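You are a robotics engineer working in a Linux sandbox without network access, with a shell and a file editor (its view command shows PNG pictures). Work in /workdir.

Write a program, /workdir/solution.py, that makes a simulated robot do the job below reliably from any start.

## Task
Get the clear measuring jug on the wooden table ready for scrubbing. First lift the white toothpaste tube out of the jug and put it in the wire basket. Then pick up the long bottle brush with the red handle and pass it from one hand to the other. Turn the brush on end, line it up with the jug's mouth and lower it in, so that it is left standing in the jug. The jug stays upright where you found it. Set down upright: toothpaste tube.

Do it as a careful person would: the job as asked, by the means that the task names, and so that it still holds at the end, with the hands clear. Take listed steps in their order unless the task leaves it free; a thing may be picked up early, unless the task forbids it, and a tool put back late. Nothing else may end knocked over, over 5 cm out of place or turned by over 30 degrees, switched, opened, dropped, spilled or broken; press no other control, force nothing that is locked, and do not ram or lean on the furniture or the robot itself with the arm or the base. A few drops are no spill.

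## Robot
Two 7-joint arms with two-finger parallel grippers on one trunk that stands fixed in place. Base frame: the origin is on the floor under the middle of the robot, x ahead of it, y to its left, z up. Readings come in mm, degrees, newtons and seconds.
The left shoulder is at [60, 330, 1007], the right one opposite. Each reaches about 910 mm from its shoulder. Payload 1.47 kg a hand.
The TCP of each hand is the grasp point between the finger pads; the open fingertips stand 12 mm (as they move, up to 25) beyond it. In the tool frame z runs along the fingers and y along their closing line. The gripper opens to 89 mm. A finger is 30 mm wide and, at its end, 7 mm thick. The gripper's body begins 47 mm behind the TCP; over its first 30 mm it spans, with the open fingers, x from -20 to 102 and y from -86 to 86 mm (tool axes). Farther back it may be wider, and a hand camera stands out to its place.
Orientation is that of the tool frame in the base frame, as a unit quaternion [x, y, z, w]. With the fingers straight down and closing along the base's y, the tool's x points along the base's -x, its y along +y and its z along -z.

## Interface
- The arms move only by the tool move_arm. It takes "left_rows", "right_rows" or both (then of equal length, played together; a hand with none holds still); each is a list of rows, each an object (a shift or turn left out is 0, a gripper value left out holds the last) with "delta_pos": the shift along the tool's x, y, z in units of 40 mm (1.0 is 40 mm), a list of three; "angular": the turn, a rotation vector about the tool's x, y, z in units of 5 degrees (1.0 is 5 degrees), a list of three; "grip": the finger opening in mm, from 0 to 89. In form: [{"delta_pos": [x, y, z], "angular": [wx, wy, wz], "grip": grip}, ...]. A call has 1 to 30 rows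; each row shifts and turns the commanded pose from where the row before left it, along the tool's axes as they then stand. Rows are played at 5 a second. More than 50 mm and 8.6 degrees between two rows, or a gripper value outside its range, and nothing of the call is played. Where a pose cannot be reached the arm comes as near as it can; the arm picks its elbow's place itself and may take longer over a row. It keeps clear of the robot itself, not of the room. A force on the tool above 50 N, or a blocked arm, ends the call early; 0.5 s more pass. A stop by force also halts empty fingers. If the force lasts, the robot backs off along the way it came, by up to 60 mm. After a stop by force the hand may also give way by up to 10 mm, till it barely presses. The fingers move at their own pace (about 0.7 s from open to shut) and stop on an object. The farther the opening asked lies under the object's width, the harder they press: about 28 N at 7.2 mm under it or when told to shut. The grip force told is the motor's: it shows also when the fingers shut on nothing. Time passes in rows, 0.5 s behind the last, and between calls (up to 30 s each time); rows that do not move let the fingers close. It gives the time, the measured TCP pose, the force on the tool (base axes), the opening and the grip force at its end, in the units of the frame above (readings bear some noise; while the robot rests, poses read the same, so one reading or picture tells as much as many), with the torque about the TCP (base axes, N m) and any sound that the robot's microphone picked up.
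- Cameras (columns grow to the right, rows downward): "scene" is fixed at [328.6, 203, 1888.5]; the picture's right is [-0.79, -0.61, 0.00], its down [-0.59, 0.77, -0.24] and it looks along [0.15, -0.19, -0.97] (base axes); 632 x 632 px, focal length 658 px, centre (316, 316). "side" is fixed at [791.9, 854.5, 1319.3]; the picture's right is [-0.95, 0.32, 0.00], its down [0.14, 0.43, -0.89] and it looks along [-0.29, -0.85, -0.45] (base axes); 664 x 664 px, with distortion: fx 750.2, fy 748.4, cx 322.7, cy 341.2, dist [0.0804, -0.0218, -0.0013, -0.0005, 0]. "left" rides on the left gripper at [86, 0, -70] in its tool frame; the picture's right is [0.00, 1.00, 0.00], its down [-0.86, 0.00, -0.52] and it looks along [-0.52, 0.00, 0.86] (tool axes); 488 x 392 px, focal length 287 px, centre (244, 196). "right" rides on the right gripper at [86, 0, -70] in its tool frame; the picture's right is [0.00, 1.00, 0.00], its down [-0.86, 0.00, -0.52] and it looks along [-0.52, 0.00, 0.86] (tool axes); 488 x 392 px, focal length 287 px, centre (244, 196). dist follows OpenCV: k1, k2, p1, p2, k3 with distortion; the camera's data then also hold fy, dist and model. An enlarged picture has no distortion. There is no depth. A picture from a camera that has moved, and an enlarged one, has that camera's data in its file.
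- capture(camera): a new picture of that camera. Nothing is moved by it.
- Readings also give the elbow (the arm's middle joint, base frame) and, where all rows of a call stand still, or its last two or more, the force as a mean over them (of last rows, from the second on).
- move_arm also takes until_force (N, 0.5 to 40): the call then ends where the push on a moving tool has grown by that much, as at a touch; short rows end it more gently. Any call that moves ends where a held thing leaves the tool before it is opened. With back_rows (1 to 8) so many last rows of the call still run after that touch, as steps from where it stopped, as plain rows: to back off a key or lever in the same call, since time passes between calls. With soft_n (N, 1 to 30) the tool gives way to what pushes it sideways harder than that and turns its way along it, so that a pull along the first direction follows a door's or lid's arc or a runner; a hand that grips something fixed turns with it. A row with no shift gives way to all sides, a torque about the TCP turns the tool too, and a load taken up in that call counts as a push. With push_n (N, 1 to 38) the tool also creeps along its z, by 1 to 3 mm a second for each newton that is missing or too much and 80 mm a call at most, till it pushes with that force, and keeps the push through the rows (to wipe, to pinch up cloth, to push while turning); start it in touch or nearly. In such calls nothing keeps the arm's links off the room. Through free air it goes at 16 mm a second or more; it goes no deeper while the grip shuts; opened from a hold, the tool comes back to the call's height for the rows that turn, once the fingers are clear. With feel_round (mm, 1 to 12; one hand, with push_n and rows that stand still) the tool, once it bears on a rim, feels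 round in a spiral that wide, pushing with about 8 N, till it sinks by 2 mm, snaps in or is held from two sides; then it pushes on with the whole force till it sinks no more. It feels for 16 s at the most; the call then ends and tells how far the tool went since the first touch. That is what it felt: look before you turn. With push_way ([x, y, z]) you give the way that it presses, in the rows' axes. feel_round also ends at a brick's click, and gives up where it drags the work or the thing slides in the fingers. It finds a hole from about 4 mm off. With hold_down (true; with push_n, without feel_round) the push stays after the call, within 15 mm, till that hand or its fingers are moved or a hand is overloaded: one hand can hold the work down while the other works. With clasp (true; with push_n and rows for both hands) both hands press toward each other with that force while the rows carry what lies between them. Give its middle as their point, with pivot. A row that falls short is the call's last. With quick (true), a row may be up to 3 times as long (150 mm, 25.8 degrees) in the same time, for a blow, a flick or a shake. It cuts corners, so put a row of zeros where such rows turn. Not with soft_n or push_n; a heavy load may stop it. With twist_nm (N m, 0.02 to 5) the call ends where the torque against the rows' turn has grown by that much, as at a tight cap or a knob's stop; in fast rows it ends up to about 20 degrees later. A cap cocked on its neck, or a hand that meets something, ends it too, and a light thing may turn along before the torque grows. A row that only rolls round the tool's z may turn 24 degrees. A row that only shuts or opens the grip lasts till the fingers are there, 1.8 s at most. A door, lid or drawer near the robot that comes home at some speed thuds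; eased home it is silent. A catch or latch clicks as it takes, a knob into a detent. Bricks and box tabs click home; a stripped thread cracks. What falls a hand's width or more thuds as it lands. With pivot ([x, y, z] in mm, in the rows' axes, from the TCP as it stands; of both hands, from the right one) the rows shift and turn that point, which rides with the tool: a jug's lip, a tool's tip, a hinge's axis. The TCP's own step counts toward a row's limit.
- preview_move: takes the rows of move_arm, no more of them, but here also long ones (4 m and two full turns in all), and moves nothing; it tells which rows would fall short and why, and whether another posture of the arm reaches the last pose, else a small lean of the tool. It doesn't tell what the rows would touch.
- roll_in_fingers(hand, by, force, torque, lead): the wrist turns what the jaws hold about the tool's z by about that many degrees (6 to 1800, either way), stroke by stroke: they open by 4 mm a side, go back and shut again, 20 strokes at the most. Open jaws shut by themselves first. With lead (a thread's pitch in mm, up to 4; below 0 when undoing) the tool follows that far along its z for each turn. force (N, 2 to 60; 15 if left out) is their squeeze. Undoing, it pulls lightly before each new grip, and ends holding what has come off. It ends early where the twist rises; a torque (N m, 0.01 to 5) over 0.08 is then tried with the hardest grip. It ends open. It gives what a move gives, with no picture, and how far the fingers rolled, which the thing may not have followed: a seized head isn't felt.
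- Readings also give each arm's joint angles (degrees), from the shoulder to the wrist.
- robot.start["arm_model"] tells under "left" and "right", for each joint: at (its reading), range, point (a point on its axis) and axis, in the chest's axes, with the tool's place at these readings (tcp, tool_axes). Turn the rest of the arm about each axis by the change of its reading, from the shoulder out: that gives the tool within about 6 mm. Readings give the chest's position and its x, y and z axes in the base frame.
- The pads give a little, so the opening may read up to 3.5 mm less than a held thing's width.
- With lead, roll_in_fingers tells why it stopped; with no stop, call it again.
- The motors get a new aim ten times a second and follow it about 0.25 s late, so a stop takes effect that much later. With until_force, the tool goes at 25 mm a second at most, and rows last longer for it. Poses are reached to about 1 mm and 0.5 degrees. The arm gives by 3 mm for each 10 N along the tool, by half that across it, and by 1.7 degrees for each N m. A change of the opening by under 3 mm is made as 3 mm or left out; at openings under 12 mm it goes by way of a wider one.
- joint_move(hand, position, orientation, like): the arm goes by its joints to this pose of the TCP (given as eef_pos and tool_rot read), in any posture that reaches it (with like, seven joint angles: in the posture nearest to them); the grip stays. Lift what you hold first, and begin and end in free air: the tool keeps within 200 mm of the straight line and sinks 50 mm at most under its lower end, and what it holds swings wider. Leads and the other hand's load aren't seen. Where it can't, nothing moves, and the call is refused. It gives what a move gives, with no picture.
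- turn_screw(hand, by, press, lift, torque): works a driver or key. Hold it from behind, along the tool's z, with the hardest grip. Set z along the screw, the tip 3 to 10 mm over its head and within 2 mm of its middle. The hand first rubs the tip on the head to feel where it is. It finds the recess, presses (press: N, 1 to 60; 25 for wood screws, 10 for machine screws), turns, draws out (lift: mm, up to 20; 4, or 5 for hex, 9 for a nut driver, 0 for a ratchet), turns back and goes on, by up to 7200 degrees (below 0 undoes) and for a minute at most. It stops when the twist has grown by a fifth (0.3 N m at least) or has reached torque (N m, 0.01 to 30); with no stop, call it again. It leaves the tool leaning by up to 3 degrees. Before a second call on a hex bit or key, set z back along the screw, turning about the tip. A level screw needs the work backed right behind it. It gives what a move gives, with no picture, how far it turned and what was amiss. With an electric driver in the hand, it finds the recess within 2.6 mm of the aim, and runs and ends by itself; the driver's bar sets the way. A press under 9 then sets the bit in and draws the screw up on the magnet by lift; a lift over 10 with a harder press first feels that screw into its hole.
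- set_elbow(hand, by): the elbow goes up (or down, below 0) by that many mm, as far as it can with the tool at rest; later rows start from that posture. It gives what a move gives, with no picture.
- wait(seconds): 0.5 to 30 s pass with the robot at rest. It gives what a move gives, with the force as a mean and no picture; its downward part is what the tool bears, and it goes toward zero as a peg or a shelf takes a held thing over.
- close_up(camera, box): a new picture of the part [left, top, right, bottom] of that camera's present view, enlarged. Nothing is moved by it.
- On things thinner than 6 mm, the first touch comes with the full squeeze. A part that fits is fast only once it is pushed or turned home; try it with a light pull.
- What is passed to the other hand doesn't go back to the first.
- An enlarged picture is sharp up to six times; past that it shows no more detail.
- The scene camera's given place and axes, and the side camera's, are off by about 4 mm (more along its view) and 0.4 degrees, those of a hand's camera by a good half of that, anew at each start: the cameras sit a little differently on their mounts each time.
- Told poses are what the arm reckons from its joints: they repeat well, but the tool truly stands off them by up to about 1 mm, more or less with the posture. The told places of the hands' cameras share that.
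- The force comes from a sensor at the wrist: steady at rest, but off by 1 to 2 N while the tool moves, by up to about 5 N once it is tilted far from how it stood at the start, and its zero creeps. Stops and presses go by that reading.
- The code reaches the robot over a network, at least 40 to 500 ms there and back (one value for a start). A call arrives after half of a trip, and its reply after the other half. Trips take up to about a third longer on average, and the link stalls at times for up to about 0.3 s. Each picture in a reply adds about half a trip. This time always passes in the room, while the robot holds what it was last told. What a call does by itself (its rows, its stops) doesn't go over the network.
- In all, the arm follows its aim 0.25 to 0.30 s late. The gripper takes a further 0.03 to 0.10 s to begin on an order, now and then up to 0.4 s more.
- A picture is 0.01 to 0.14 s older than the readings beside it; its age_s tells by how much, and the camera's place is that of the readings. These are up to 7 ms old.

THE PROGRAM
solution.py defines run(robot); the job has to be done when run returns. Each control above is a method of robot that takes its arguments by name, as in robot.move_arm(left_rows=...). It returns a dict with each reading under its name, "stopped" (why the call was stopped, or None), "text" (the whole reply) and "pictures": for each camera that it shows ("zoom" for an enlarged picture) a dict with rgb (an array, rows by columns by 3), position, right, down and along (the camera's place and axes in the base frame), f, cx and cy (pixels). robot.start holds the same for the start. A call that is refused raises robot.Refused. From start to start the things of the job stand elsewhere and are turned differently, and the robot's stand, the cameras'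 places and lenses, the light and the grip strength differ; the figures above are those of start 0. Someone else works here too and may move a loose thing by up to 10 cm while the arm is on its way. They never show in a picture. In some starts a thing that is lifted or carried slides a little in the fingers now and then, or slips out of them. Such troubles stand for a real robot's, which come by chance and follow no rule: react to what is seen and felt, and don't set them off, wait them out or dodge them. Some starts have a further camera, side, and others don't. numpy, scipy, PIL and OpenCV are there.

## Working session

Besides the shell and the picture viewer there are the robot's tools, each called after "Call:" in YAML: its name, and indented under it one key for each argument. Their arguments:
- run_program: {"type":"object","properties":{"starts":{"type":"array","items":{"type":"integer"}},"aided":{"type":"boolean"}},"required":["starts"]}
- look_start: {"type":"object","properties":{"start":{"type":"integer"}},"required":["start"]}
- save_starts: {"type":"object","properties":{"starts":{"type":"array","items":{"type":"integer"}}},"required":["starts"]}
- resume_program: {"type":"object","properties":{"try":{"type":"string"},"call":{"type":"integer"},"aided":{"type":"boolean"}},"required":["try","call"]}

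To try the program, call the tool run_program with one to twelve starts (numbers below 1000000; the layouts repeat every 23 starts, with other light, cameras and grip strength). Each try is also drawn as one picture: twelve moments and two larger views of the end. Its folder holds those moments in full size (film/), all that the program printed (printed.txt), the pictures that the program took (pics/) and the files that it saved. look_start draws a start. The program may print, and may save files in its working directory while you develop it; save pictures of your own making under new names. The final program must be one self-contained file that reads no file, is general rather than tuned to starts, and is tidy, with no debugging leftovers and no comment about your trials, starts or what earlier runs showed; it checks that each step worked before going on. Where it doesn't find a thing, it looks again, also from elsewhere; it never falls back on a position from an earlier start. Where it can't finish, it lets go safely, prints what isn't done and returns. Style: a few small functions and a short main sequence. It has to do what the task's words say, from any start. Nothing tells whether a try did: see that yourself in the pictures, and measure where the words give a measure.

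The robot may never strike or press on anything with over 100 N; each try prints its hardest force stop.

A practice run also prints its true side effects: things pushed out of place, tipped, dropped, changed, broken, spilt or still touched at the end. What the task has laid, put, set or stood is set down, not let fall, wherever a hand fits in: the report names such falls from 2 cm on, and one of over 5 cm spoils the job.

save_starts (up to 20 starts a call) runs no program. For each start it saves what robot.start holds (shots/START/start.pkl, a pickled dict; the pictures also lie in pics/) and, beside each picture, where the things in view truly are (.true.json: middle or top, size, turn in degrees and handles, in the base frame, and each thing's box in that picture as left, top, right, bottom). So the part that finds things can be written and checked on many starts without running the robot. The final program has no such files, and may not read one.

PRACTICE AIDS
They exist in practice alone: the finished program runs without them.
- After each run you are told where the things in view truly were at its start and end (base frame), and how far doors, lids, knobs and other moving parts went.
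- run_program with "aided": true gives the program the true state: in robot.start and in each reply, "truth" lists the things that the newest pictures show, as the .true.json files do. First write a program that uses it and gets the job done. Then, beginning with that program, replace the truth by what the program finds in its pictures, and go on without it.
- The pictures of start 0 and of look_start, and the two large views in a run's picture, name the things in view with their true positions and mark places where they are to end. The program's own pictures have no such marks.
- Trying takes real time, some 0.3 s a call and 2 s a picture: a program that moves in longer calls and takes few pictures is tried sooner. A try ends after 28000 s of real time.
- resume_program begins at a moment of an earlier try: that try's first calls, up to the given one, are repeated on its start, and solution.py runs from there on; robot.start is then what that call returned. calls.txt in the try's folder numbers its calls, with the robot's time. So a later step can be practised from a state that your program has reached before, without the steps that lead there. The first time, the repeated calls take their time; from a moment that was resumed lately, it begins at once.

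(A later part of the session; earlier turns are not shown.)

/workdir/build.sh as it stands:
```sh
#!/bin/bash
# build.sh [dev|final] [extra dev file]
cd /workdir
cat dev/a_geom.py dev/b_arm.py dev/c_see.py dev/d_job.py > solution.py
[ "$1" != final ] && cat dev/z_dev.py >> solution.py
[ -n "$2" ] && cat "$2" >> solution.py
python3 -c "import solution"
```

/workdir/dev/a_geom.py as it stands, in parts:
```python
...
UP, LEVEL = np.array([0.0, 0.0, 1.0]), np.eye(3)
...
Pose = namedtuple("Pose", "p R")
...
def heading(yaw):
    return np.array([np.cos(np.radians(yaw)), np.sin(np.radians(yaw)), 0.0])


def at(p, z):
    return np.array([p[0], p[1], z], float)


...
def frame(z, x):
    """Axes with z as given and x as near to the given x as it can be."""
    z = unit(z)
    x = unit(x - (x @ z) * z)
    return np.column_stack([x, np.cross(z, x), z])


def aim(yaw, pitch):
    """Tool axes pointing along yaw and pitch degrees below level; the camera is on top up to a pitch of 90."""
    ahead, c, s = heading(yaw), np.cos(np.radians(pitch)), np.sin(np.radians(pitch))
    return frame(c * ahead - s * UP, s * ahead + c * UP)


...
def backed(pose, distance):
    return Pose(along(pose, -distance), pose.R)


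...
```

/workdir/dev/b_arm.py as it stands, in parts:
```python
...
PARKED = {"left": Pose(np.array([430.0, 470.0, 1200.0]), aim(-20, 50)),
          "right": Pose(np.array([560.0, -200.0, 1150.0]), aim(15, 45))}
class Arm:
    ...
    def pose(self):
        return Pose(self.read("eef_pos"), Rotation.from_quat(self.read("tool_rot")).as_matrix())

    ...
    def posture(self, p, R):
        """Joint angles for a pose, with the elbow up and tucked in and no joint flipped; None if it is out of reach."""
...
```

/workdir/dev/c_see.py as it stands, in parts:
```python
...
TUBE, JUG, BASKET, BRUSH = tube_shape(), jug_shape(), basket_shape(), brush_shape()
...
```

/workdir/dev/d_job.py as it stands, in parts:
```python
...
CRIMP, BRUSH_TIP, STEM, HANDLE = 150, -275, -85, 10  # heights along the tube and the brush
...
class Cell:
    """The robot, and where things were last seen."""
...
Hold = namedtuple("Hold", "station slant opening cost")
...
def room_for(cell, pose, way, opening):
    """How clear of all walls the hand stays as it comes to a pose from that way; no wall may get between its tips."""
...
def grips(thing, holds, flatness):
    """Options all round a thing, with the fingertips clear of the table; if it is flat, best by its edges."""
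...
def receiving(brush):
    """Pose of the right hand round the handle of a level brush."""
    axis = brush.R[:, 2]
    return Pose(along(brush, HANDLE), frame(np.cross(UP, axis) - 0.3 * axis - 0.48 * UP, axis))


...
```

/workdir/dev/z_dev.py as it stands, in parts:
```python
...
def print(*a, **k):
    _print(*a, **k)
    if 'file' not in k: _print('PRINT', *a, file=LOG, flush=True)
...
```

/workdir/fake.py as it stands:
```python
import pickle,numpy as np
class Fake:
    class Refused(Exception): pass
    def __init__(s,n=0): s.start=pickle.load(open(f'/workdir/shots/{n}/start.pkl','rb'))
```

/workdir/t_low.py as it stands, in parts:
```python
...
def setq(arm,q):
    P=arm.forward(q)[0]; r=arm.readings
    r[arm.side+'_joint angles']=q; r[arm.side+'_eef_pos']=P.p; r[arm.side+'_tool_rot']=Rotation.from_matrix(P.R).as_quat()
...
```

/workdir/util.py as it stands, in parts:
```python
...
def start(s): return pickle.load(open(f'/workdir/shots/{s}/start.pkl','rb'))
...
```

Call:
run_program:
  starts: [212,213,214,215,216,217,218,219,220,221,222,223]

```text
start 212: the program ran to its end; ended at 744 s after 459 calls; force stops 0; side effects: none; picture: runs/039_start212/film.png
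truly, at the start (base frame, mm): toothpaste tube middle [780.0, 96.0, 836.0], turned -90.0 degrees; basket top [595.0, -286.0, 755.0], turned 64.0 degrees; bottle brush middle [608.0, 226.0, 782.0], turned 174.0 degrees; measuring jug middle [780.0, 81.0, 822.0], turned -90.0 degrees
truly, at the end (base frame, mm): toothpaste tube middle [610.0, -303.0, 837.0], turned -85.0 degrees; basket top [595.0, -286.0, 755.0], turned 64.0 degrees; bottle brush middle [789.0, 299.0, 778.0], turned 67.0 degrees; measuring jug middle [780.0, 81.0, 822.0], turned -90.0 degrees; wire basket middle [595.0, -286.0, 825.0], turned 64.0 degrees
truly, parts that move: navy bottle lid turns from 0 (shut) to 150 (open) degrees: -0 at the start, -0 to -0 on the way, -0 at the end; navy bottle lid turns from 0 (shut) to 150 (open) degrees: -0 at the start, -0 to -0 on the way, -0 at the end; cream bottle lid turns from 0 (shut) to 150 (open) degrees: -0 at the start, -0 to -0 on the way, -0 at the end; yellow bottle lid turns from 0 (shut) to 150 (open) degrees: -0 at the start, -0 to -0 on the way, -0 at the end; navy bottle lid turns from 0 (shut) to 150 (open) degrees: -0 at the start, -0 to -0 on the way, -0 at the end
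move_tube: the toothpaste tube slipped out of the right hand
move_brush: the brush slipped out of the right hand
move_brush: the right hand finds no room to take or put the thing as it is
move_brush: the right hand finds no room to take or put the thing as it is
move_brush: the right hand finds no room to take or put the thing as it is
move_brush: the right hand finds no room to take or put the thing as it is
move_brush: the right hand finds no room to take or put the thing as it is
move_brush: the right hand finds no room to take or put the thing as it is
move_brush: the right hand finds no room to take or put the thing as it is
move_brush: the right hand finds no room to take or put the thing as it is
move_brush: the right hand finds no room to take or put the thing as it is
move_brush: the right hand finds no room to take or put the thing as it is
move_brush: the right hand finds no room to take or put the thing as it is
move_brush: the right hand finds no room to take or put the thing as it is
move_brush: the right hand finds no room to take or put the thing as it is
move_brush: the right hand finds no room to take or put the thing as it is
move_brush: the right hand finds no room to take or put the thing as it is
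move_brush: the right hand finds no room to take or put the thing as it is
move_brush: the right hand finds no room to take or put the thing as it is
move_brush: the right hand finds no room to take or put the thing as it is
move_brush: the right hand finds no room to take or put the thing as it is
Not done: the brush is not standing in the jug.

start 213: the program ran to its end; ended at 141 s after 103 calls; force stops 0; side effects: none; picture: runs/039_start213/film.png
truly, at the start (base frame, mm): toothpaste tube middle [730.0, 108.0, 836.0], turned -90.0 degrees; basket top [582.0, -380.0, 755.0], turned 9.0 degrees; bottle brush middle [513.0, 145.0, 782.0], turned 122.0 degrees; measuring jug middle [730.0, 93.0, 822.0], turned -90.0 degrees
truly, at the end (base frame, mm): toothpaste tube middle [595.0, -381.0, 837.0], turned -96.0 degrees; basket top [582.0, -380.0, 755.0], turned 9.0 degrees; bottle brush middle [724.0, 118.0, 915.0], turned -57.0 degrees; measuring jug middle [730.0, 93.0, 822.0], turned -90.0 degrees; yellow bottle lid middle [994.0, 303.0, 907.0], turned to -0.0 degrees (shut 0.0, open 150.0)
truly, parts that move: navy bottle lid turns from 0 (shut) to 150 (open) degrees: -0 at the start, -0 to -0 on the way, -0 at the end; navy bottle lid turns from 0 (shut) to 150 (open) degrees: -0 at the start, -0 to -0 on the way, -0 at the end; cream bottle lid turns from 0 (shut) to 150 (open) degrees: -0 at the start, -0 to -0 on the way, -0 at the end; yellow bottle lid turns from 0 (shut) to 150 (open) degrees: -0 at the start, -0 to -0 on the way, -0 at the end; navy bottle lid turns from 0 (shut) to 150 (open) degrees: -0 at the start, -0 to -0 on the way, -0 at the end
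Done.

start 214: the program ran to its end; ended at 174 s after 102 calls; force stops 0; side effects: none; picture: runs/039_start214/film.png
truly, at the start (base frame, mm): toothpaste tube middle [730.0, 130.0, 836.0], turned -90.0 degrees; basket top [573.0, -114.0, 755.0], turned -178.0 degrees; bottle brush middle [569.0, 223.0, 782.0], turned -99.0 degrees; measuring jug middle [730.0, 115.0, 822.0], turned -90.0 degrees; wire basket middle [573.0, -114.0, 825.0], turned -178.0 degrees
truly, at the end (base frame, mm): toothpaste tube middle [573.0, -116.0, 837.0], turned -67.0 degrees; basket top [573.0, -114.0, 755.0], turned -178.0 degrees; bottle brush middle [727.0, 142.0, 915.0], turned -57.0 degrees; measuring jug middle [730.0, 115.0, 822.0], turned -90.0 degrees; wire basket middle [573.0, -114.0, 825.0], turned -178.0 degrees; yellow bottle lid middle [994.0, 326.0, 907.0], turned to -0.0 degrees (shut 0.0, open 150.0)
truly, parts that move: navy bottle lid turns from 0 (shut) to 150 (open) degrees: -0 at the start, -0 to -0 on the way, -0 at the end; navy bottle lid turns from 0 (shut) to 150 (open) degrees: -0 at the start, -0 to -0 on the way, -0 at the end; cream bottle lid turns from 0 (shut) to 150 (open) degrees: -0 at the start, -0 to -0 on the way, -0 at the end; yellow bottle lid turns from 0 (shut) to 150 (open) degrees: -0 at the start, -0 to -0 on the way, -0 at the end; navy bottle lid turns from 0 (shut) to 150 (open) degrees: -0 at the start, -0 to -0 on the way, -0 at the end
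Done.

start 215: the program ran to its end; ended at 174 s after 92 calls; force stops 0; side effects: none; picture: runs/039_start215/film.png
truly, at the start (base frame, mm): toothpaste tube middle [730.0, 2.0, 836.0], turned -90.0 degrees; basket top [506.0, -266.0, 755.0], turned 94.0 degrees; bottle brush middle [475.0, 255.0, 782.0], turned -100.0 degrees; measuring jug middle [730.0, -13.0, 822.0], turned -90.0 degrees; wire basket middle [506.0, -266.0, 825.0], turned 94.0 degrees
truly, at the end (base frame, mm): toothpaste tube middle [554.0, -265.0, 837.0], turned -83.0 degrees; basket top [506.0, -266.0, 755.0], turned 94.0 degrees; bottle brush middle [723.0, 11.0, 915.0], turned -75.0 degrees; measuring jug middle [730.0, -13.0, 822.0], turned -90.0 degrees; wire basket middle [506.0, -266.0, 825.0], turned 94.0 degrees; yellow bottle lid middle [994.0, 197.0, 907.0], turned to -0.0 degrees (shut 0.0, open 150.0)
truly, parts that move: navy bottle lid turns from 0 (shut) to 150 (open) degrees: -0 at the start, -0 to -0 on the way, -0 at the end; cream bottle lid turns from 0 (shut) to 150 (open) degrees: -0 at the start, -0 to -0 on the way, -0 at the end; yellow bottle lid turns from 0 (shut) to 150 (open) degrees: -0 at the start, -0 to -0 on the way, -0 at the end; navy bottle lid turns from 0 (shut) to 150 (open) degrees: -0 at the start, -0 to -0 on the way, -0 at the end; navy bottle lid turns from 0 (shut) to 150 (open) degrees: -0 at the start, -0 to -0 on the way, -0 at the end
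Done.

start 216: the program ran to its end; ended at 147 s after 101 calls; force stops 0; side effects: none; picture: runs/039_start216/film.png
truly, at the start (base frame, mm): toothpaste tube middle [780.0, 71.0, 836.0], turned -90.0 degrees; basket top [620.0, -336.0, 755.0], turned -107.0 degrees; bottle brush middle [620.0, 190.0, 782.0], turned 89.0 degrees; measuring jug middle [780.0, 56.0, 822.0], turned -90.0 degrees; wire basket middle [620.0, -336.0, 825.0], turned -107.0 degrees
truly, at the end (base frame, mm): toothpaste tube middle [663.0, -349.0, 837.0], turned -91.0 degrees; basket top [620.0, -336.0, 755.0], turned -107.0 degrees; bottle brush middle [779.0, 78.0, 915.0], turned -64.0 degrees; measuring jug middle [780.0, 56.0, 822.0], turned -90.0 degrees; wire basket middle [620.0, -336.0, 825.0], turned -107.0 degrees; yellow bottle lid middle [1044.0, 266.0, 907.0], turned to -0.0 degrees (shut 0.0, open 150.0)
truly, parts that move: navy bottle lid turns from 0 (shut) to 150 (open) degrees: -0 at the start, -0 to -0 on the way, -0 at the end; navy bottle lid turns from 0 (shut) to 150 (open) degrees: -0 at the start, -0 to -0 on the way, -0 at the end; cream bottle lid turns from 0 (shut) to 150 (open) degrees: -0 at the start, -0 to -0 on the way, -0 at the end; yellow bottle lid turns from 0 (shut) to 150 (open) degrees: -0 at the start, -0 to -0 on the way, -0 at the end; navy bottle lid turns from 0 (shut) to 150 (open) degrees: -0 at the start, -0 to -0 on the way, -0 at the end
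Done.

start 217: the program ran to its end; ended at 163 s after 94 calls; force stops 0; side effects: none; picture: runs/039_start217/film.png
truly, at the start (base frame, mm): toothpaste tube middle [730.0, 74.0, 836.0], turned -90.0 degrees; basket top [509.0, -226.0, 755.0], turned 82.0 degrees; bottle brush middle [466.0, 155.0, 782.0], turned -94.0 degrees; measuring jug middle [730.0, 59.0, 822.0], turned -90.0 degrees; wire basket middle [509.0, -226.0, 825.0], turned 82.0 degrees
truly, at the end (base frame, mm): toothpaste tube middle [543.0, -221.0, 837.0], turned -74.0 degrees; basket top [509.0, -226.0, 755.0], turned 82.0 degrees; bottle brush middle [726.0, 82.0, 915.0], turned -60.0 degrees; measuring jug middle [730.0, 59.0, 822.0], turned -90.0 degrees; wire basket middle [509.0, -226.0, 825.0], turned 82.0 degrees; yellow bottle lid middle [994.0, 270.0, 907.0], turned to -0.0 degrees (shut 0.0, open 150.0)
truly, parts that move: navy bottle lid turns from 0 (shut) to 150 (open) degrees: -0 at the start, -0 to -0 on the way, -0 at the end; navy bottle lid turns from 0 (shut) to 150 (open) degrees: -0 at the start, -0 to -0 on the way, -0 at the end; cream bottle lid turns from 0 (shut) to 150 (open) degrees: -0 at the start, -0 to -0 on the way, -0 at the end; yellow bottle lid turns from 0 (shut) to 150 (open) degrees: -0 at the start, -0 to -0 on the way, -0 at the end; navy bottle lid turns from 0 (shut) to 150 (open) degrees: -0 at the start, -0 to -0 on the way, -0 at the end
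Done.

start 218: the program ran to its end; ended at 745 s after 463 calls; force stops 0; side effects: none; picture: runs/039_start218/film.png
truly, at the start (base frame, mm): toothpaste tube middle [730.0, 9.0, 836.0], turned -90.0 degrees; basket top [583.0, -437.0, 755.0], turned 157.0 degrees; bottle brush middle [524.0, 228.0, 782.0], turned 48.0 degrees; measuring jug middle [730.0, -6.0, 822.0], turned -90.0 degrees
truly, at the end (base frame, mm): toothpaste tube middle [596.0, -445.0, 837.0], turned -104.0 degrees; basket top [583.0, -437.0, 755.0], turned 157.0 degrees; bottle brush middle [726.0, 24.0, 915.0], turned -64.0 degrees; measuring jug middle [733.0, -2.0, 822.0], turned -88.0 degrees; yellow bottle lid middle [994.0, 204.0, 907.0], turned to -0.0 degrees (shut 0.0, open 150.0)
truly, parts that move: navy bottle lid turns from 0 (shut) to 150 (open) degrees: -0 at the start, -0 to -0 on the way, -0 at the end; navy bottle lid turns from 0 (shut) to 150 (open) degrees: -0 at the start, -0 to -0 on the way, -0 at the end; cream bottle lid turns from 0 (shut) to 150 (open) degrees: -0 at the start, -0 to -0 on the way, -0 at the end; yellow bottle lid turns from 0 (shut) to 150 (open) degrees: -0 at the start, -0 to -0 on the way, -0 at the end; navy bottle lid turns from 0 (shut) to 150 (open) degrees: -0 at the start, -0 to -0 on the way, -0 at the end
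move_tube: the toothpaste tube slipped out of the right hand
move_tube: the fallen tube could not be stood up
move_tube: the toothpaste tube slipped out of the right hand
move_tube: the toothpaste tube slipped out of the right hand
move_tube: the toothpaste tube slipped out of the right hand
move_tube: the toothpaste tube slipped out of the right hand
Done.

start 219: the program ran to its end; ended at 277 s after 174 calls; force stops 0; side effects: none; picture: runs/039_start219/film.png
truly, at the start (base frame, mm): toothpaste tube middle [730.0, 93.0, 836.0], turned -90.0 degrees; basket top [572.0, -363.0, 755.0], turned -38.0 degrees; bottle brush middle [575.0, 143.0, 782.0], turned -88.0 degrees; measuring jug middle [730.0, 78.0, 822.0], turned -90.0 degrees
truly, at the end (base frame, mm): toothpaste tube middle [580.0, -364.0, 837.0], turned -93.0 degrees; basket top [572.0, -363.0, 755.0], turned -38.0 degrees; bottle brush middle [722.0, 78.0, 915.0], turned 38.0 degrees; measuring jug middle [730.0, 78.0, 822.0], turned -90.0 degrees; yellow bottle lid middle [994.0, 289.0, 907.0], turned to -0.0 degrees (shut 0.0, open 150.0)
truly, parts that move: navy bottle lid turns from 0 (shut) to 150 (open) degrees: -0 at the start, -0 to -0 on the way, -0 at the end; navy bottle lid turns from 0 (shut) to 150 (open) degrees: -0 at the start, -0 to -0 on the way, -0 at the end; cream bottle lid turns from 0 (shut) to 150 (open) degrees: -0 at the start, -0 to -0 on the way, -0 at the end; yellow bottle lid turns from 0 (shut) to 150 (open) degrees: -0 at the start, -0 to -0 on the way, -0 at the end; navy bottle lid turns from 0 (shut) to 150 (open) degrees: -0 at the start, -0 to -0 on the way, -0 at the end
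move_tube: the toothpaste tube slipped out of the right hand
move_tube: stopped (right hand): the held thing left the tool; the commanded pose is now the measured one
move_brush: the brush slipped out of the left hand
Done.

start 220: the program ran to its end; ended at 1159 s after 645 calls; force stops 0; side effects: none; picture: runs/039_start220/film.png
truly, at the start (base frame, mm): toothpaste tube middle [730.0, 185.0, 836.0], turned -90.0 degrees; basket top [535.0, -164.0, 755.0], turned -126.0 degrees; bottle brush middle [592.0, 326.0, 782.0], turned -177.0 degrees; measuring jug middle [730.0, 170.0, 822.0], turned -90.0 degrees; wire basket middle [535.0, -164.0, 825.0], turned -126.0 degrees
truly, at the end (base frame, mm): toothpaste tube middle [544.0, -172.0, 837.0], turned -70.0 degrees; basket top [535.0, -164.0, 755.0], turned -126.0 degrees; bottle brush middle [597.0, 264.0, 765.0], turned 58.0 degrees; measuring jug middle [730.0, 170.0, 822.0], turned -90.0 degrees; wire basket middle [535.0, -164.0, 825.0], turned -126.0 degrees
truly, parts that move: navy bottle lid turns from 0 (shut) to 150 (open) degrees: -0 at the start, -0 to -0 on the way, -0 at the end; navy bottle lid turns from 0 (shut) to 150 (open) degrees: -0 at the start, -0 to -0 on the way, -0 at the end; cream bottle lid turns from 0 (shut) to 150 (open) degrees: -0 at the start, -0 to -0 on the way, -0 at the end; yellow bottle lid turns from 0 (shut) to 150 (open) degrees: -0 at the start, -0 to -0 on the way, -0 at the end; navy bottle lid turns from 0 (shut) to 150 (open) degrees: -0 at the start, -0 to -0 on the way, -0 at the end
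move_brush: the brush slipped out of the left hand
move_brush: the brush slipped out of the left hand
move_brush: the right hand fell short of [600. 286. 855.]
move_brush: the right hand fell short of [600. 282. 855.]
move_brush: the right hand fell short of [599. 282. 854.]
move_brush: the right hand fell short of [600. 282. 855.]
move_brush: the right hand fell short of [598. 296. 854.]
move_brush: the right hand fell short of [599. 294. 855.]
move_brush: the right hand fell short of [599. 286. 854.]
move_brush: the right hand fell short of [600. 285. 855.]
move_brush: the right hand fell short of [600. 283. 856.]
move_brush: the right hand fell short of [599. 291. 854.]
move_brush: the brush slipped out of the left hand
move_brush: the brush slipped out of the left hand
move_brush: the right hand fell short of [600. 287. 854.]
move_brush: the brush slipped out of the left hand
move_brush: the right hand fell short of [598. 292. 854.]
move_brush: the right hand fell short of [600. 282. 854.]
move_brush: the brush slipped out of the left hand
move_brush: the brush slipped out of the left hand
Not done: the brush is not standing in the jug.

start 221: the program ran to its end; ended at 234 s after 123 calls; force stops 0; side effects: none; picture: runs/039_start221/film.png
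truly, at the start (base frame, mm): toothpaste tube middle [730.0, 93.0, 836.0], turned -90.0 degrees; basket top [653.0, -263.0, 755.0], turned 93.0 degrees; bottle brush middle [560.0, 198.0, 782.0], turned 85.0 degrees; measuring jug middle [730.0, 78.0, 822.0], turned -90.0 degrees
truly, at the end (base frame, mm): toothpaste tube middle [621.0, -265.0, 837.0], turned -84.0 degrees; basket top [653.0, -263.0, 755.0], turned 93.0 degrees; bottle brush middle [727.0, 107.0, 915.0], turned -57.0 degrees; measuring jug middle [730.0, 78.0, 822.0], turned -90.0 degrees; wire basket middle [653.0, -263.0, 825.0], turned 93.0 degrees; yellow bottle lid middle [994.0, 289.0, 907.0], turned to -0.0 degrees (shut 0.0, open 150.0)
truly, parts that move: navy bottle lid turns from 0 (shut) to 150 (open) degrees: -0 at the start, -0 to -0 on the way, -0 at the end; navy bottle lid turns from 0 (shut) to 150 (open) degrees: -0 at the start, -0 to -0 on the way, -0 at the end; cream bottle lid turns from 0 (shut) to 150 (open) degrees: -0 at the start, -0 to -0 on the way, -0 at the end; yellow bottle lid turns from 0 (shut) to 150 (open) degrees: -0 at the start, -0 to -0 on the way, -0 at the end; navy bottle lid turns from 0 (shut) to 150 (open) degrees: -0 at the start, -0 to -0 on the way, -0 at the end
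move_brush: the brush slipped out of the left hand
Done.

start 222: the program ran to its end; ended at 144 s after 96 calls; force stops 0; side effects: none; picture: runs/039_start222/film.png
truly, at the start (base frame, mm): toothpaste tube middle [730.0, 58.0, 836.0], turned -90.0 degrees; basket top [551.0, -227.0, 755.0], turned -2.0 degrees; bottle brush middle [683.0, 281.0, 782.0], turned -10.0 degrees; measuring jug middle [730.0, 43.0, 822.0], turned -90.0 degrees; wire basket middle [551.0, -227.0, 825.0], turned -2.0 degrees
truly, at the end (base frame, mm): toothpaste tube middle [560.0, -214.0, 837.0], turned -77.0 degrees; basket top [551.0, -227.0, 755.0], turned -2.0 degrees; bottle brush middle [723.0, 67.0, 915.0], turned -62.0 degrees; measuring jug middle [730.0, 43.0, 822.0], turned -90.0 degrees; wire basket middle [551.0, -227.0, 825.0], turned -2.0 degrees; yellow bottle lid middle [994.0, 254.0, 907.0], turned to -0.0 degrees (shut 0.0, open 150.0)
truly, parts that move: navy bottle lid turns from 0 (shut) to 150 (open) degrees: -0 at the start, -0 to -0 on the way, -0 at the end; navy bottle lid turns from 0 (shut) to 150 (open) degrees: -0 at the start, -0 to -0 on the way, -0 at the end; yellow bottle lid turns from 0 (shut) to 150 (open) degrees: -0 at the start, -0 to -0 on the way, -0 at the end; cream bottle lid turns from 0 (shut) to 150 (open) degrees: -0 at the start, -0 to -0 on the way, -0 at the end; navy bottle lid turns from 0 (shut) to 150 (open) degrees: -0 at the start, -0 to -0 on the way, -0 at the end
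Done.

start 223: the program ran to its end; ended at 160 s after 92 calls; force stops 0; side effects: none; picture: runs/039_start223/film.png
truly, at the start (base frame, mm): toothpaste tube middle [730.0, 32.0, 836.0], turned -90.0 degrees; basket top [601.0, -350.0, 755.0], turned 179.0 degrees; bottle brush middle [622.0, 354.0, 782.0], turned 81.0 degrees; measuring jug middle [730.0, 17.0, 822.0], turned -90.0 degrees
truly, at the end (base frame, mm): toothpaste tube middle [601.0, -350.0, 837.0], turned -90.0 degrees; basket top [601.0, -350.0, 755.0], turned 179.0 degrees; bottle brush middle [723.0, 43.0, 915.0], turned -63.0 degrees; measuring jug middle [730.0, 17.0, 822.0], turned -90.0 degrees; wire basket middle [601.0, -350.0, 825.0], turned 179.0 degrees; yellow bottle lid middle [994.0, 227.0, 907.0], turned to -0.0 degrees (shut 0.0, open 150.0)
truly, parts that move: navy bottle lid turns from 0 (shut) to 150 (open) degrees: -0 at the start, -0 to -0 on the way, -0 at the end; navy bottle lid turns from 0 (shut) to 150 (open) degrees: -0 at the start, -0 to -0 on the way, -0 at the end; cream bottle lid turns from 0 (shut) to 150 (open) degrees: -0 at the start, -0 to -0 on the way, -0 at the end; yellow bottle lid turns from 0 (shut) to 150 (open) degrees: -0 at the start, -0 to -0 on the way, -0 at the end; navy bottle lid turns from 0 (shut) to 150 (open) degrees: -0 at the start, -0 to -0 on the way, -0 at the end
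Done.
```

View /workdir/runs/039_start220/film.png

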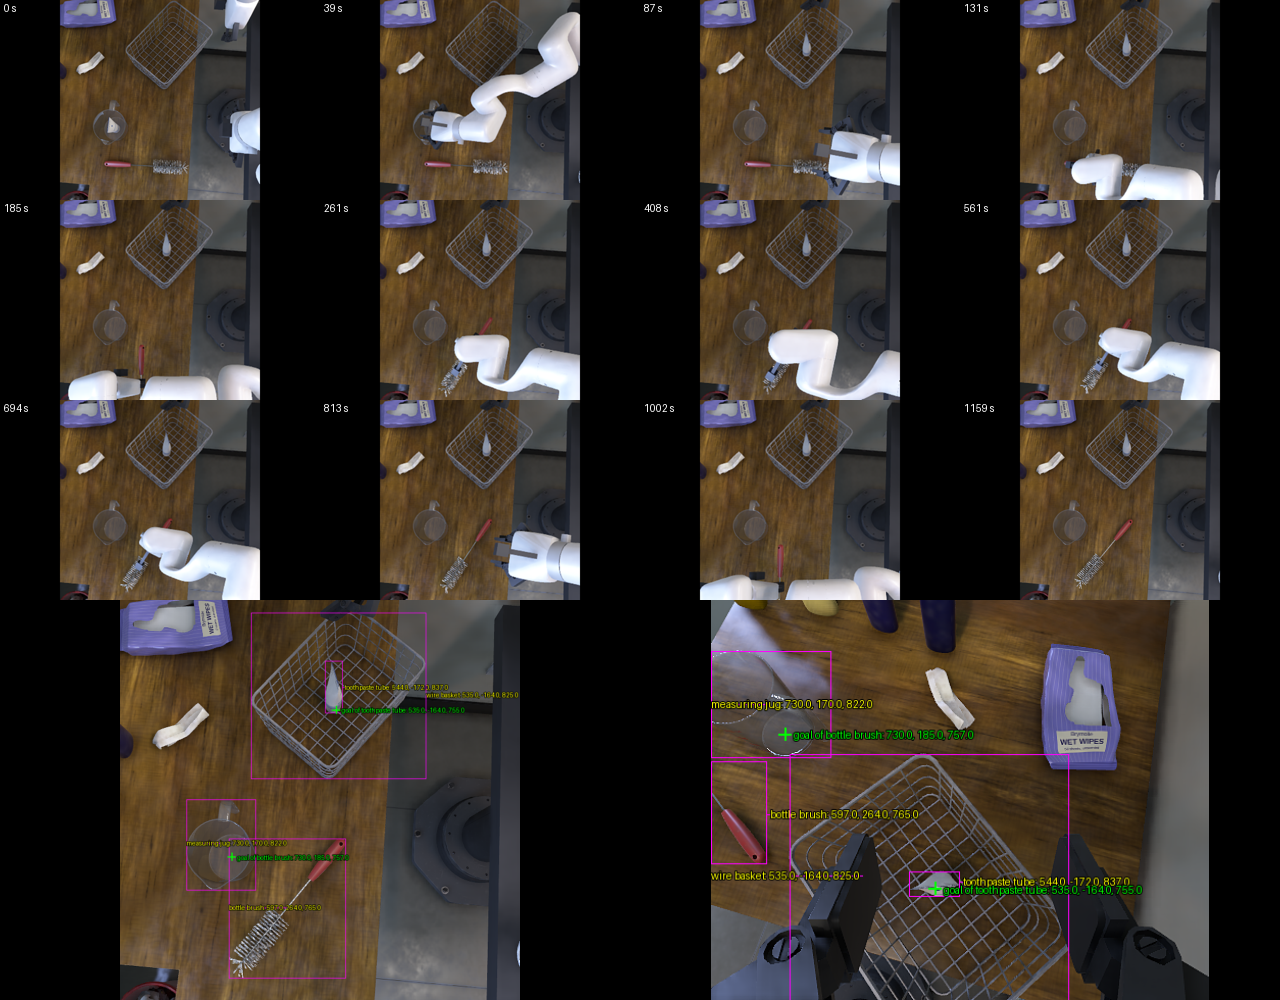

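View /workdir/runs/039_start212/film.png

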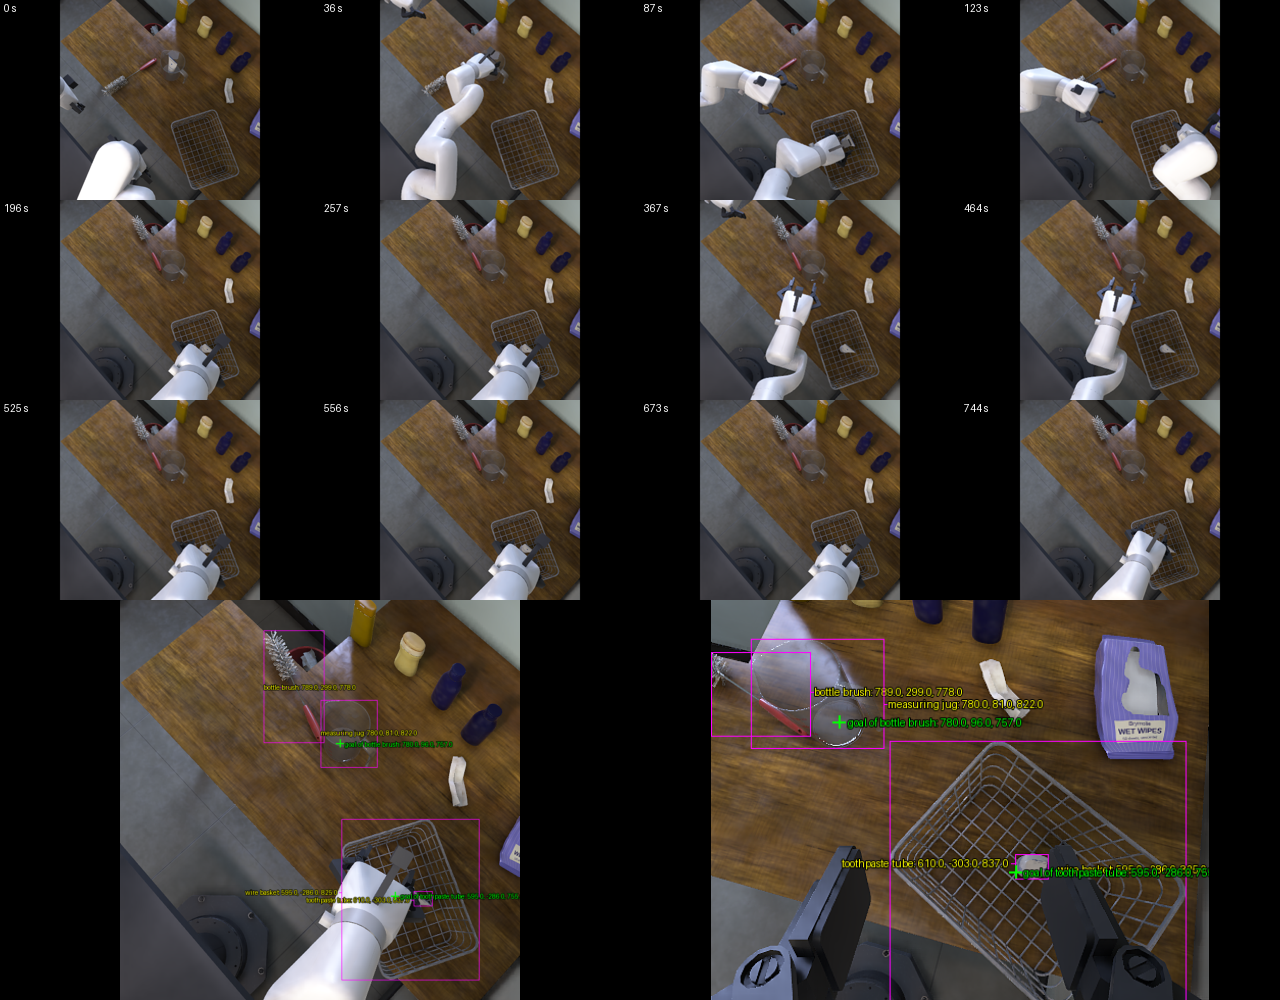

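```bash
cd /workdir; cat runs/039_start212/printed.txt | head -3; awk '$1>=75 && $1<=135' runs/039_start212/calls.txt | tr '\n' ';' | sed 's/ s / /g'; echo; awk '$1>=85 && $1<=140' runs/039_start220/calls.txt | tr '\n' ';' | sed 's/ s / /g'
```

```text
move_tube: the toothpaste tube slipped out of the right hand
move_brush: the brush slipped out of the right hand
move_brush: the right hand finds no room to take or put the thing as it is
75 102.8 capture;76 103.0 close_up;77 104.2 wait;78 110.9 move_arm;79 114.9 move_arm;80 116.0 wait;81 117.0 move_arm;82 119.2 move_arm;83 121.6 joint_move;84 122.6 joint_move;85 122.7 capture;86 122.9 capture;87 123.4 close_up;88 123.6 close_up;89 127.0 joint_move;90 128.5 joint_move;91 130.7 joint_move;92 130.8 capture;93 131.3 close_up;94 131.6 capture;95 133.2 close_up;96 135.9 joint_move;97 137.1 move_arm;98 137.2 capture;99 139.4 move_arm;100 139.5 capture;101 142.6 move_arm;102 143.9 move_arm;103 145.3 move_arm;104 149.4 joint_move;105 151.7 joint_move;106 152.7 move_arm;107 155.1 joint_move;108 155.2 capture;109 156.7 move_arm;110 158.2 move_arm;111 159.6 move_arm;112 160.8 move_arm;113 162.0 move_arm;114 164.9 joint_move;115 166.7 move_arm;116 167.9 move_arm;117 168.9 move_arm;118 171.6 joint_move;119 172.8 move_arm;120 174.4 move_arm;121 175.6 joint_move;122 177.6 joint_move;123 177.7 capture;124 178.2 close_up;125 180.4 joint_move;126 181.6 move_arm;127 182.9 move_arm;128 186.2 joint_move;129 186.3 capture;130 186.4 capture;131 188.7 close_up;132 191.3 joint_move;133 194.2 joint_move;134 194.3 capture;135 195.9 close_up;
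85 149.8 joint_move;86 150.1 capture;87 150.9 close_up;88 151.4 capture;89 153.4 close_up;90 156.3 joint_move;91 157.5 move_arm;92 158.0 capture;93 160.5 move_arm;94 160.8 capture;95 164.2 move_arm;96 165.8 move_arm;97 167.5 move_arm;98 170.0 joint_move;99 171.3 move_arm;100 174.1 joint_move;101 174.4 capture;102 177.7 move_arm;103 178.8 move_arm;104 180.0 move_arm;105 181.9 move_arm;106 185.3 joint_move;107 187.1 move_arm;108 190.1 joint_move;109 192.3 move_arm;110 193.6 wait;111 197.4 move_arm;112 198.7 wait;113 200.0 move_arm;114 201.3 wait;115 202.6 move_arm;116 203.9 wait;117 205.2 move_arm;118 206.5 wait;119 208.0 move_arm;120 211.9 move_arm;121 215.2 joint_move;122 217.3 joint_move;123 217.7 capture;124 218.4 close_up;125 218.9 capture;126 221.0 close_up;127 223.9 joint_move;128 225.2 move_arm;129 225.6 capture;130 228.1 move_arm;131 228.5 capture;132 231.8 move_arm;133 233.3 move_arm;134 234.9 move_arm;135 237.7 joint_move;136 239.0 move_arm;137 241.9 joint_move;138 242.2 capture;139 244.1 move_arm;140 245.3 move_arm;
```

```bash
cd /workdir && cat > solution.py <<'E'
def run(robot):
    print(robot.start.get('text', ''))
E
```

```text
(no output)
```

Call:
resume_program:
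  try: "039_start220"
  call: 103

```text
start 220: the program ran to its end; ended at 179 s after 0 calls; force stops 0; side effects: bottle brush is still touched; picture: runs/040_start220/film.png
truly, at the start (base frame, mm): toothpaste tube middle [730.0, 185.0, 836.0], turned -90.0 degrees; basket top [535.0, -164.0, 755.0], turned -126.0 degrees; bottle brush middle [592.0, 326.0, 782.0], turned -177.0 degrees; measuring jug middle [730.0, 170.0, 822.0], turned -90.0 degrees; wire basket middle [535.0, -164.0, 825.0], turned -126.0 degrees
truly, at the end (base frame, mm): toothpaste tube middle [544.0, -172.0, 837.0], turned -70.0 degrees; basket top [535.0, -164.0, 755.0], turned -126.0 degrees; bottle brush middle [601.0, 412.0, 853.0], turned 100.0 degrees; measuring jug middle [730.0, 170.0, 822.0], turned -90.0 degrees; yellow bottle lid middle [994.0, 381.0, 907.0], turned to -0.0 degrees (shut 0.0, open 150.0); yellow bottle middle [994.0, 381.0, 827.0], turned -88.0 degrees; wire basket middle [535.0, -164.0, 825.0], turned -126.0 degrees; cream bottle lid middle [1018.0, 228.0, 882.0], turned to -0.0 degrees (shut 0.0, open 150.0); cream bottle middle [1018.0, 228.0, 813.0], turned -87.0 degrees
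truly, parts that move: navy bottle lid turns from 0 (shut) to 150 (open) degrees: -0 at the start, -0 to -0 on the way, -0 at the end; navy bottle lid turns from 0 (shut) to 150 (open) degrees: -0 at the start, -0 to -0 on the way, -0 at the end; cream bottle lid turns from 0 (shut) to 150 (open) degrees: -0 at the start, -0 to -0 on the way, -0 at the end; yellow bottle lid turns from 0 (shut) to 150 (open) degrees: -0 at the start, -0 to -0 on the way, -0 at the end; navy bottle lid turns from 0 (shut) to 150 (open) degrees: -0 at the start, -0 to -0 on the way, -0 at the end
time_s: 178.8
left_eef_pos: [600.0, 384.8, 863.7]
left_tool_rot: [0.644, 0.703, -0.219, -0.207]
left_ft_force: [0.3, -0.5, 0.0]
left_torque: [0.06, -0.01, -0.05]
left_opening: 2.9
left_finger_force: 24.2
left_joint angles: [-3.7, 55.9, -3.7, 50.0, 1.6, 109.3, 88.3]
left_elbow: [331.0, 350.9, 1128.0]
right_eef_pos: [558.3, 269.2, 874.4]
right_tool_rot: [0.644, -0.538, 0.272, -0.471]
right_ft_force: [0.2, -0.5, 0.6]
right_torque: [0.0, 0.11, 0.17]
right_opening: 54.7
right_finger_force: 0.0
right_joint angles: [65.6, 80.2, 3.4, 27.7, 103.0, -44.3, 11.2]
right_elbow: [180.1, -58.1, 1004.9]
right hand out of reach, approached as far as the arm can: row 1 (row 1: the arm is stretched; short by 11.0 mm and 0.0 degrees)
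right joints allow a turn about the tool's z of: [170.0, -190.0]
chest position: [-0.0, 0.0, 1007.1]
chest axes: [[1.0, 0.0, 0.0], [0.0, 1.0, 0.0], [0.0, 0.0, 1.0]]
```

```bash
cd /workdir && ./build.sh final && diff solution.py old/solution_039.py && echo restored
```

```text
restored
```

```bash
cd /workdir && for d in runs/03[78]*; do grep -E "^move R .* op 17\.[0-9]" $d/log.txt | head -1 | sed -E 's/ +/ /g; s/\[ /[/g; s/ F \[[^]]*\]//' | cut -c1-100; done; cat > t_reach.py <<'E'
from t_low import *
cell=Cell(Fake(5)); L,R=cell.left,cell.right
setq(R,R.posture(*PARKED['right']))
for y in (330,345,365,385):
  for yaw in (-100,-85,-75,-65):
    B=Pose(np.array([590,y,855.])+85*heading(yaw),frame(heading(yaw),UP)); g=receiving(B)
    print(y,yaw,[None if q is None else q[[3,4]] for q in (R.posture(*backed(g,d)) for d in (0,-30,-50))])
cell.seen[JUG.name]=Pose(np.array([780,96,750.]),LEVEL); cell.seen[BASKET.name]=Pose(np.array([595,-286,750.]),frame(UP,heading(64)))
br=Pose(at(np.array([789,299,0])-111*heading(67),762),frame(UP,heading(67))@aim(180,4.5)); print(br.p, br.R[:,2]*100)
for st in (HANDLE,35):
  for sl in (30,45,55,65,75):
    n=[]
    for o in grips(br,[Hold(st,sl,45,0)],lambda s:0):
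        room=room_for(cell,o.pose,o.start.p-o.pose.p,o.opening)
        ok=R.posture(*o.pose) is not None, R.posture(*o.start) is not None
        if ok[0]: n.append('room%.0f p%.0f %s'%(room,-np.degrees(np.arcsin(o.pose.R[2,2])),ok[1]))
    print(st,sl,n)
E
OMP_NUM_THREADS=1 python3 t_reach.py
```

```text
move R t106 [600 176 856] y20 p24 op 17.3 21.3 q [56 57 3 84 61 -41 61] out-131 
move R t152 [601 234 858] y20 p24 op 17.2 24.2 q [55 71 15 53 76 -44 30] out-155 
move R t97 [647 102 855] y39 p24 op 17.7 27.9 q [25 49 13 106 -2 -39 88] out6 
move R t144 [599 232 855] y18 p24 op 17.3 27.7 q [55 73 16 49 77 -46 29] out-158 
move R t106 [644 106 859] y42 p25 op 17.3 23.6 q [23 49 14 106 -7 -37 88] out14 
move R t176 [650 134 854] y40 p24 op 17.3 27.9 q [30 52 12 100 2 -37 88] out-16 
move R t376 [598 203 854] y20 p24 op 17.2 28.0 q [56 62 7 74 66 -42 51] out-142 
move R t549 [596 98 853] y20 p24 op 17.2 27.5 q [51 47 0 108 42 -46 81] out-89 
move R t110 [732 94 1215] y32 p15 op 17.1 28.1 q [32 29 0 80 -4 -4 4] out56 
move R t120 [726 126 1214] y35 p15 op 17.1 28.0 q [34 32 1 75 -1 -2 1] out53 
move R t146 [776 97 1217] y31 p14 op 17.2 28.0 q [31 39 0 64 -1 2 1] out53 
330 -100 [array([ 81., -65.]), array([ 75., -57.]), array([ 69., -60.])]
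330 -85 [array([55., 62.]), array([80., 20.]), array([73., 16.])]
330 -75 [array([81., 38.]), array([73., 32.]), array([66., 26.])]
330 -65 [array([81., 15.]), array([69., 16.]), array([60., 16.])]
345 -100 [array([ 77., -57.]), array([ 69., -63.]), array([ 63., -69.])]
345 -85 [array([85., 20.]), array([76., 16.]), array([69., 14.])]
345 -75 [array([79., 35.]), array([70., 27.]), array([62., 22.])]
345 -65 [array([77., 17.]), array([64., 17.]), array([53., 16.])]
365 -100 [array([ 70., -65.]), array([ 61., -79.]), None]
365 -85 [array([80., 14.]), array([70., 15.]), array([61., 16.])]
365 -75 [array([75., 28.]), array([65., 21.]), array([55., 14.])]
365 -65 [array([71., 19.]), array([57., 18.]), array([43., 12.])]
385 -100 [array([ 62., -85.]), None, None]
385 -85 [array([73., 16.]), array([62., 18.]), array([52., 20.])]
385 -75 [array([70., 22.]), array([58., 14.]), array([45.,  4.])]
385 -65 [array([64., 20.]), array([47., 14.]), None]
[746. 197. 762.] [-39. -92.  -8.]
10 30 []
10 45 ['room-inf p41 True']
10 55 ['room-inf p31 True']
10 65 ['room-inf p21 True']
10 75 ['room-inf p10 True']
35 30 ['room-32 p56 True']
35 45 ['room-inf p41 True']
35 55 ['room-inf p31 True']
35 65 ['room-inf p21 True']
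35 75 ['room-inf p10 True']
```

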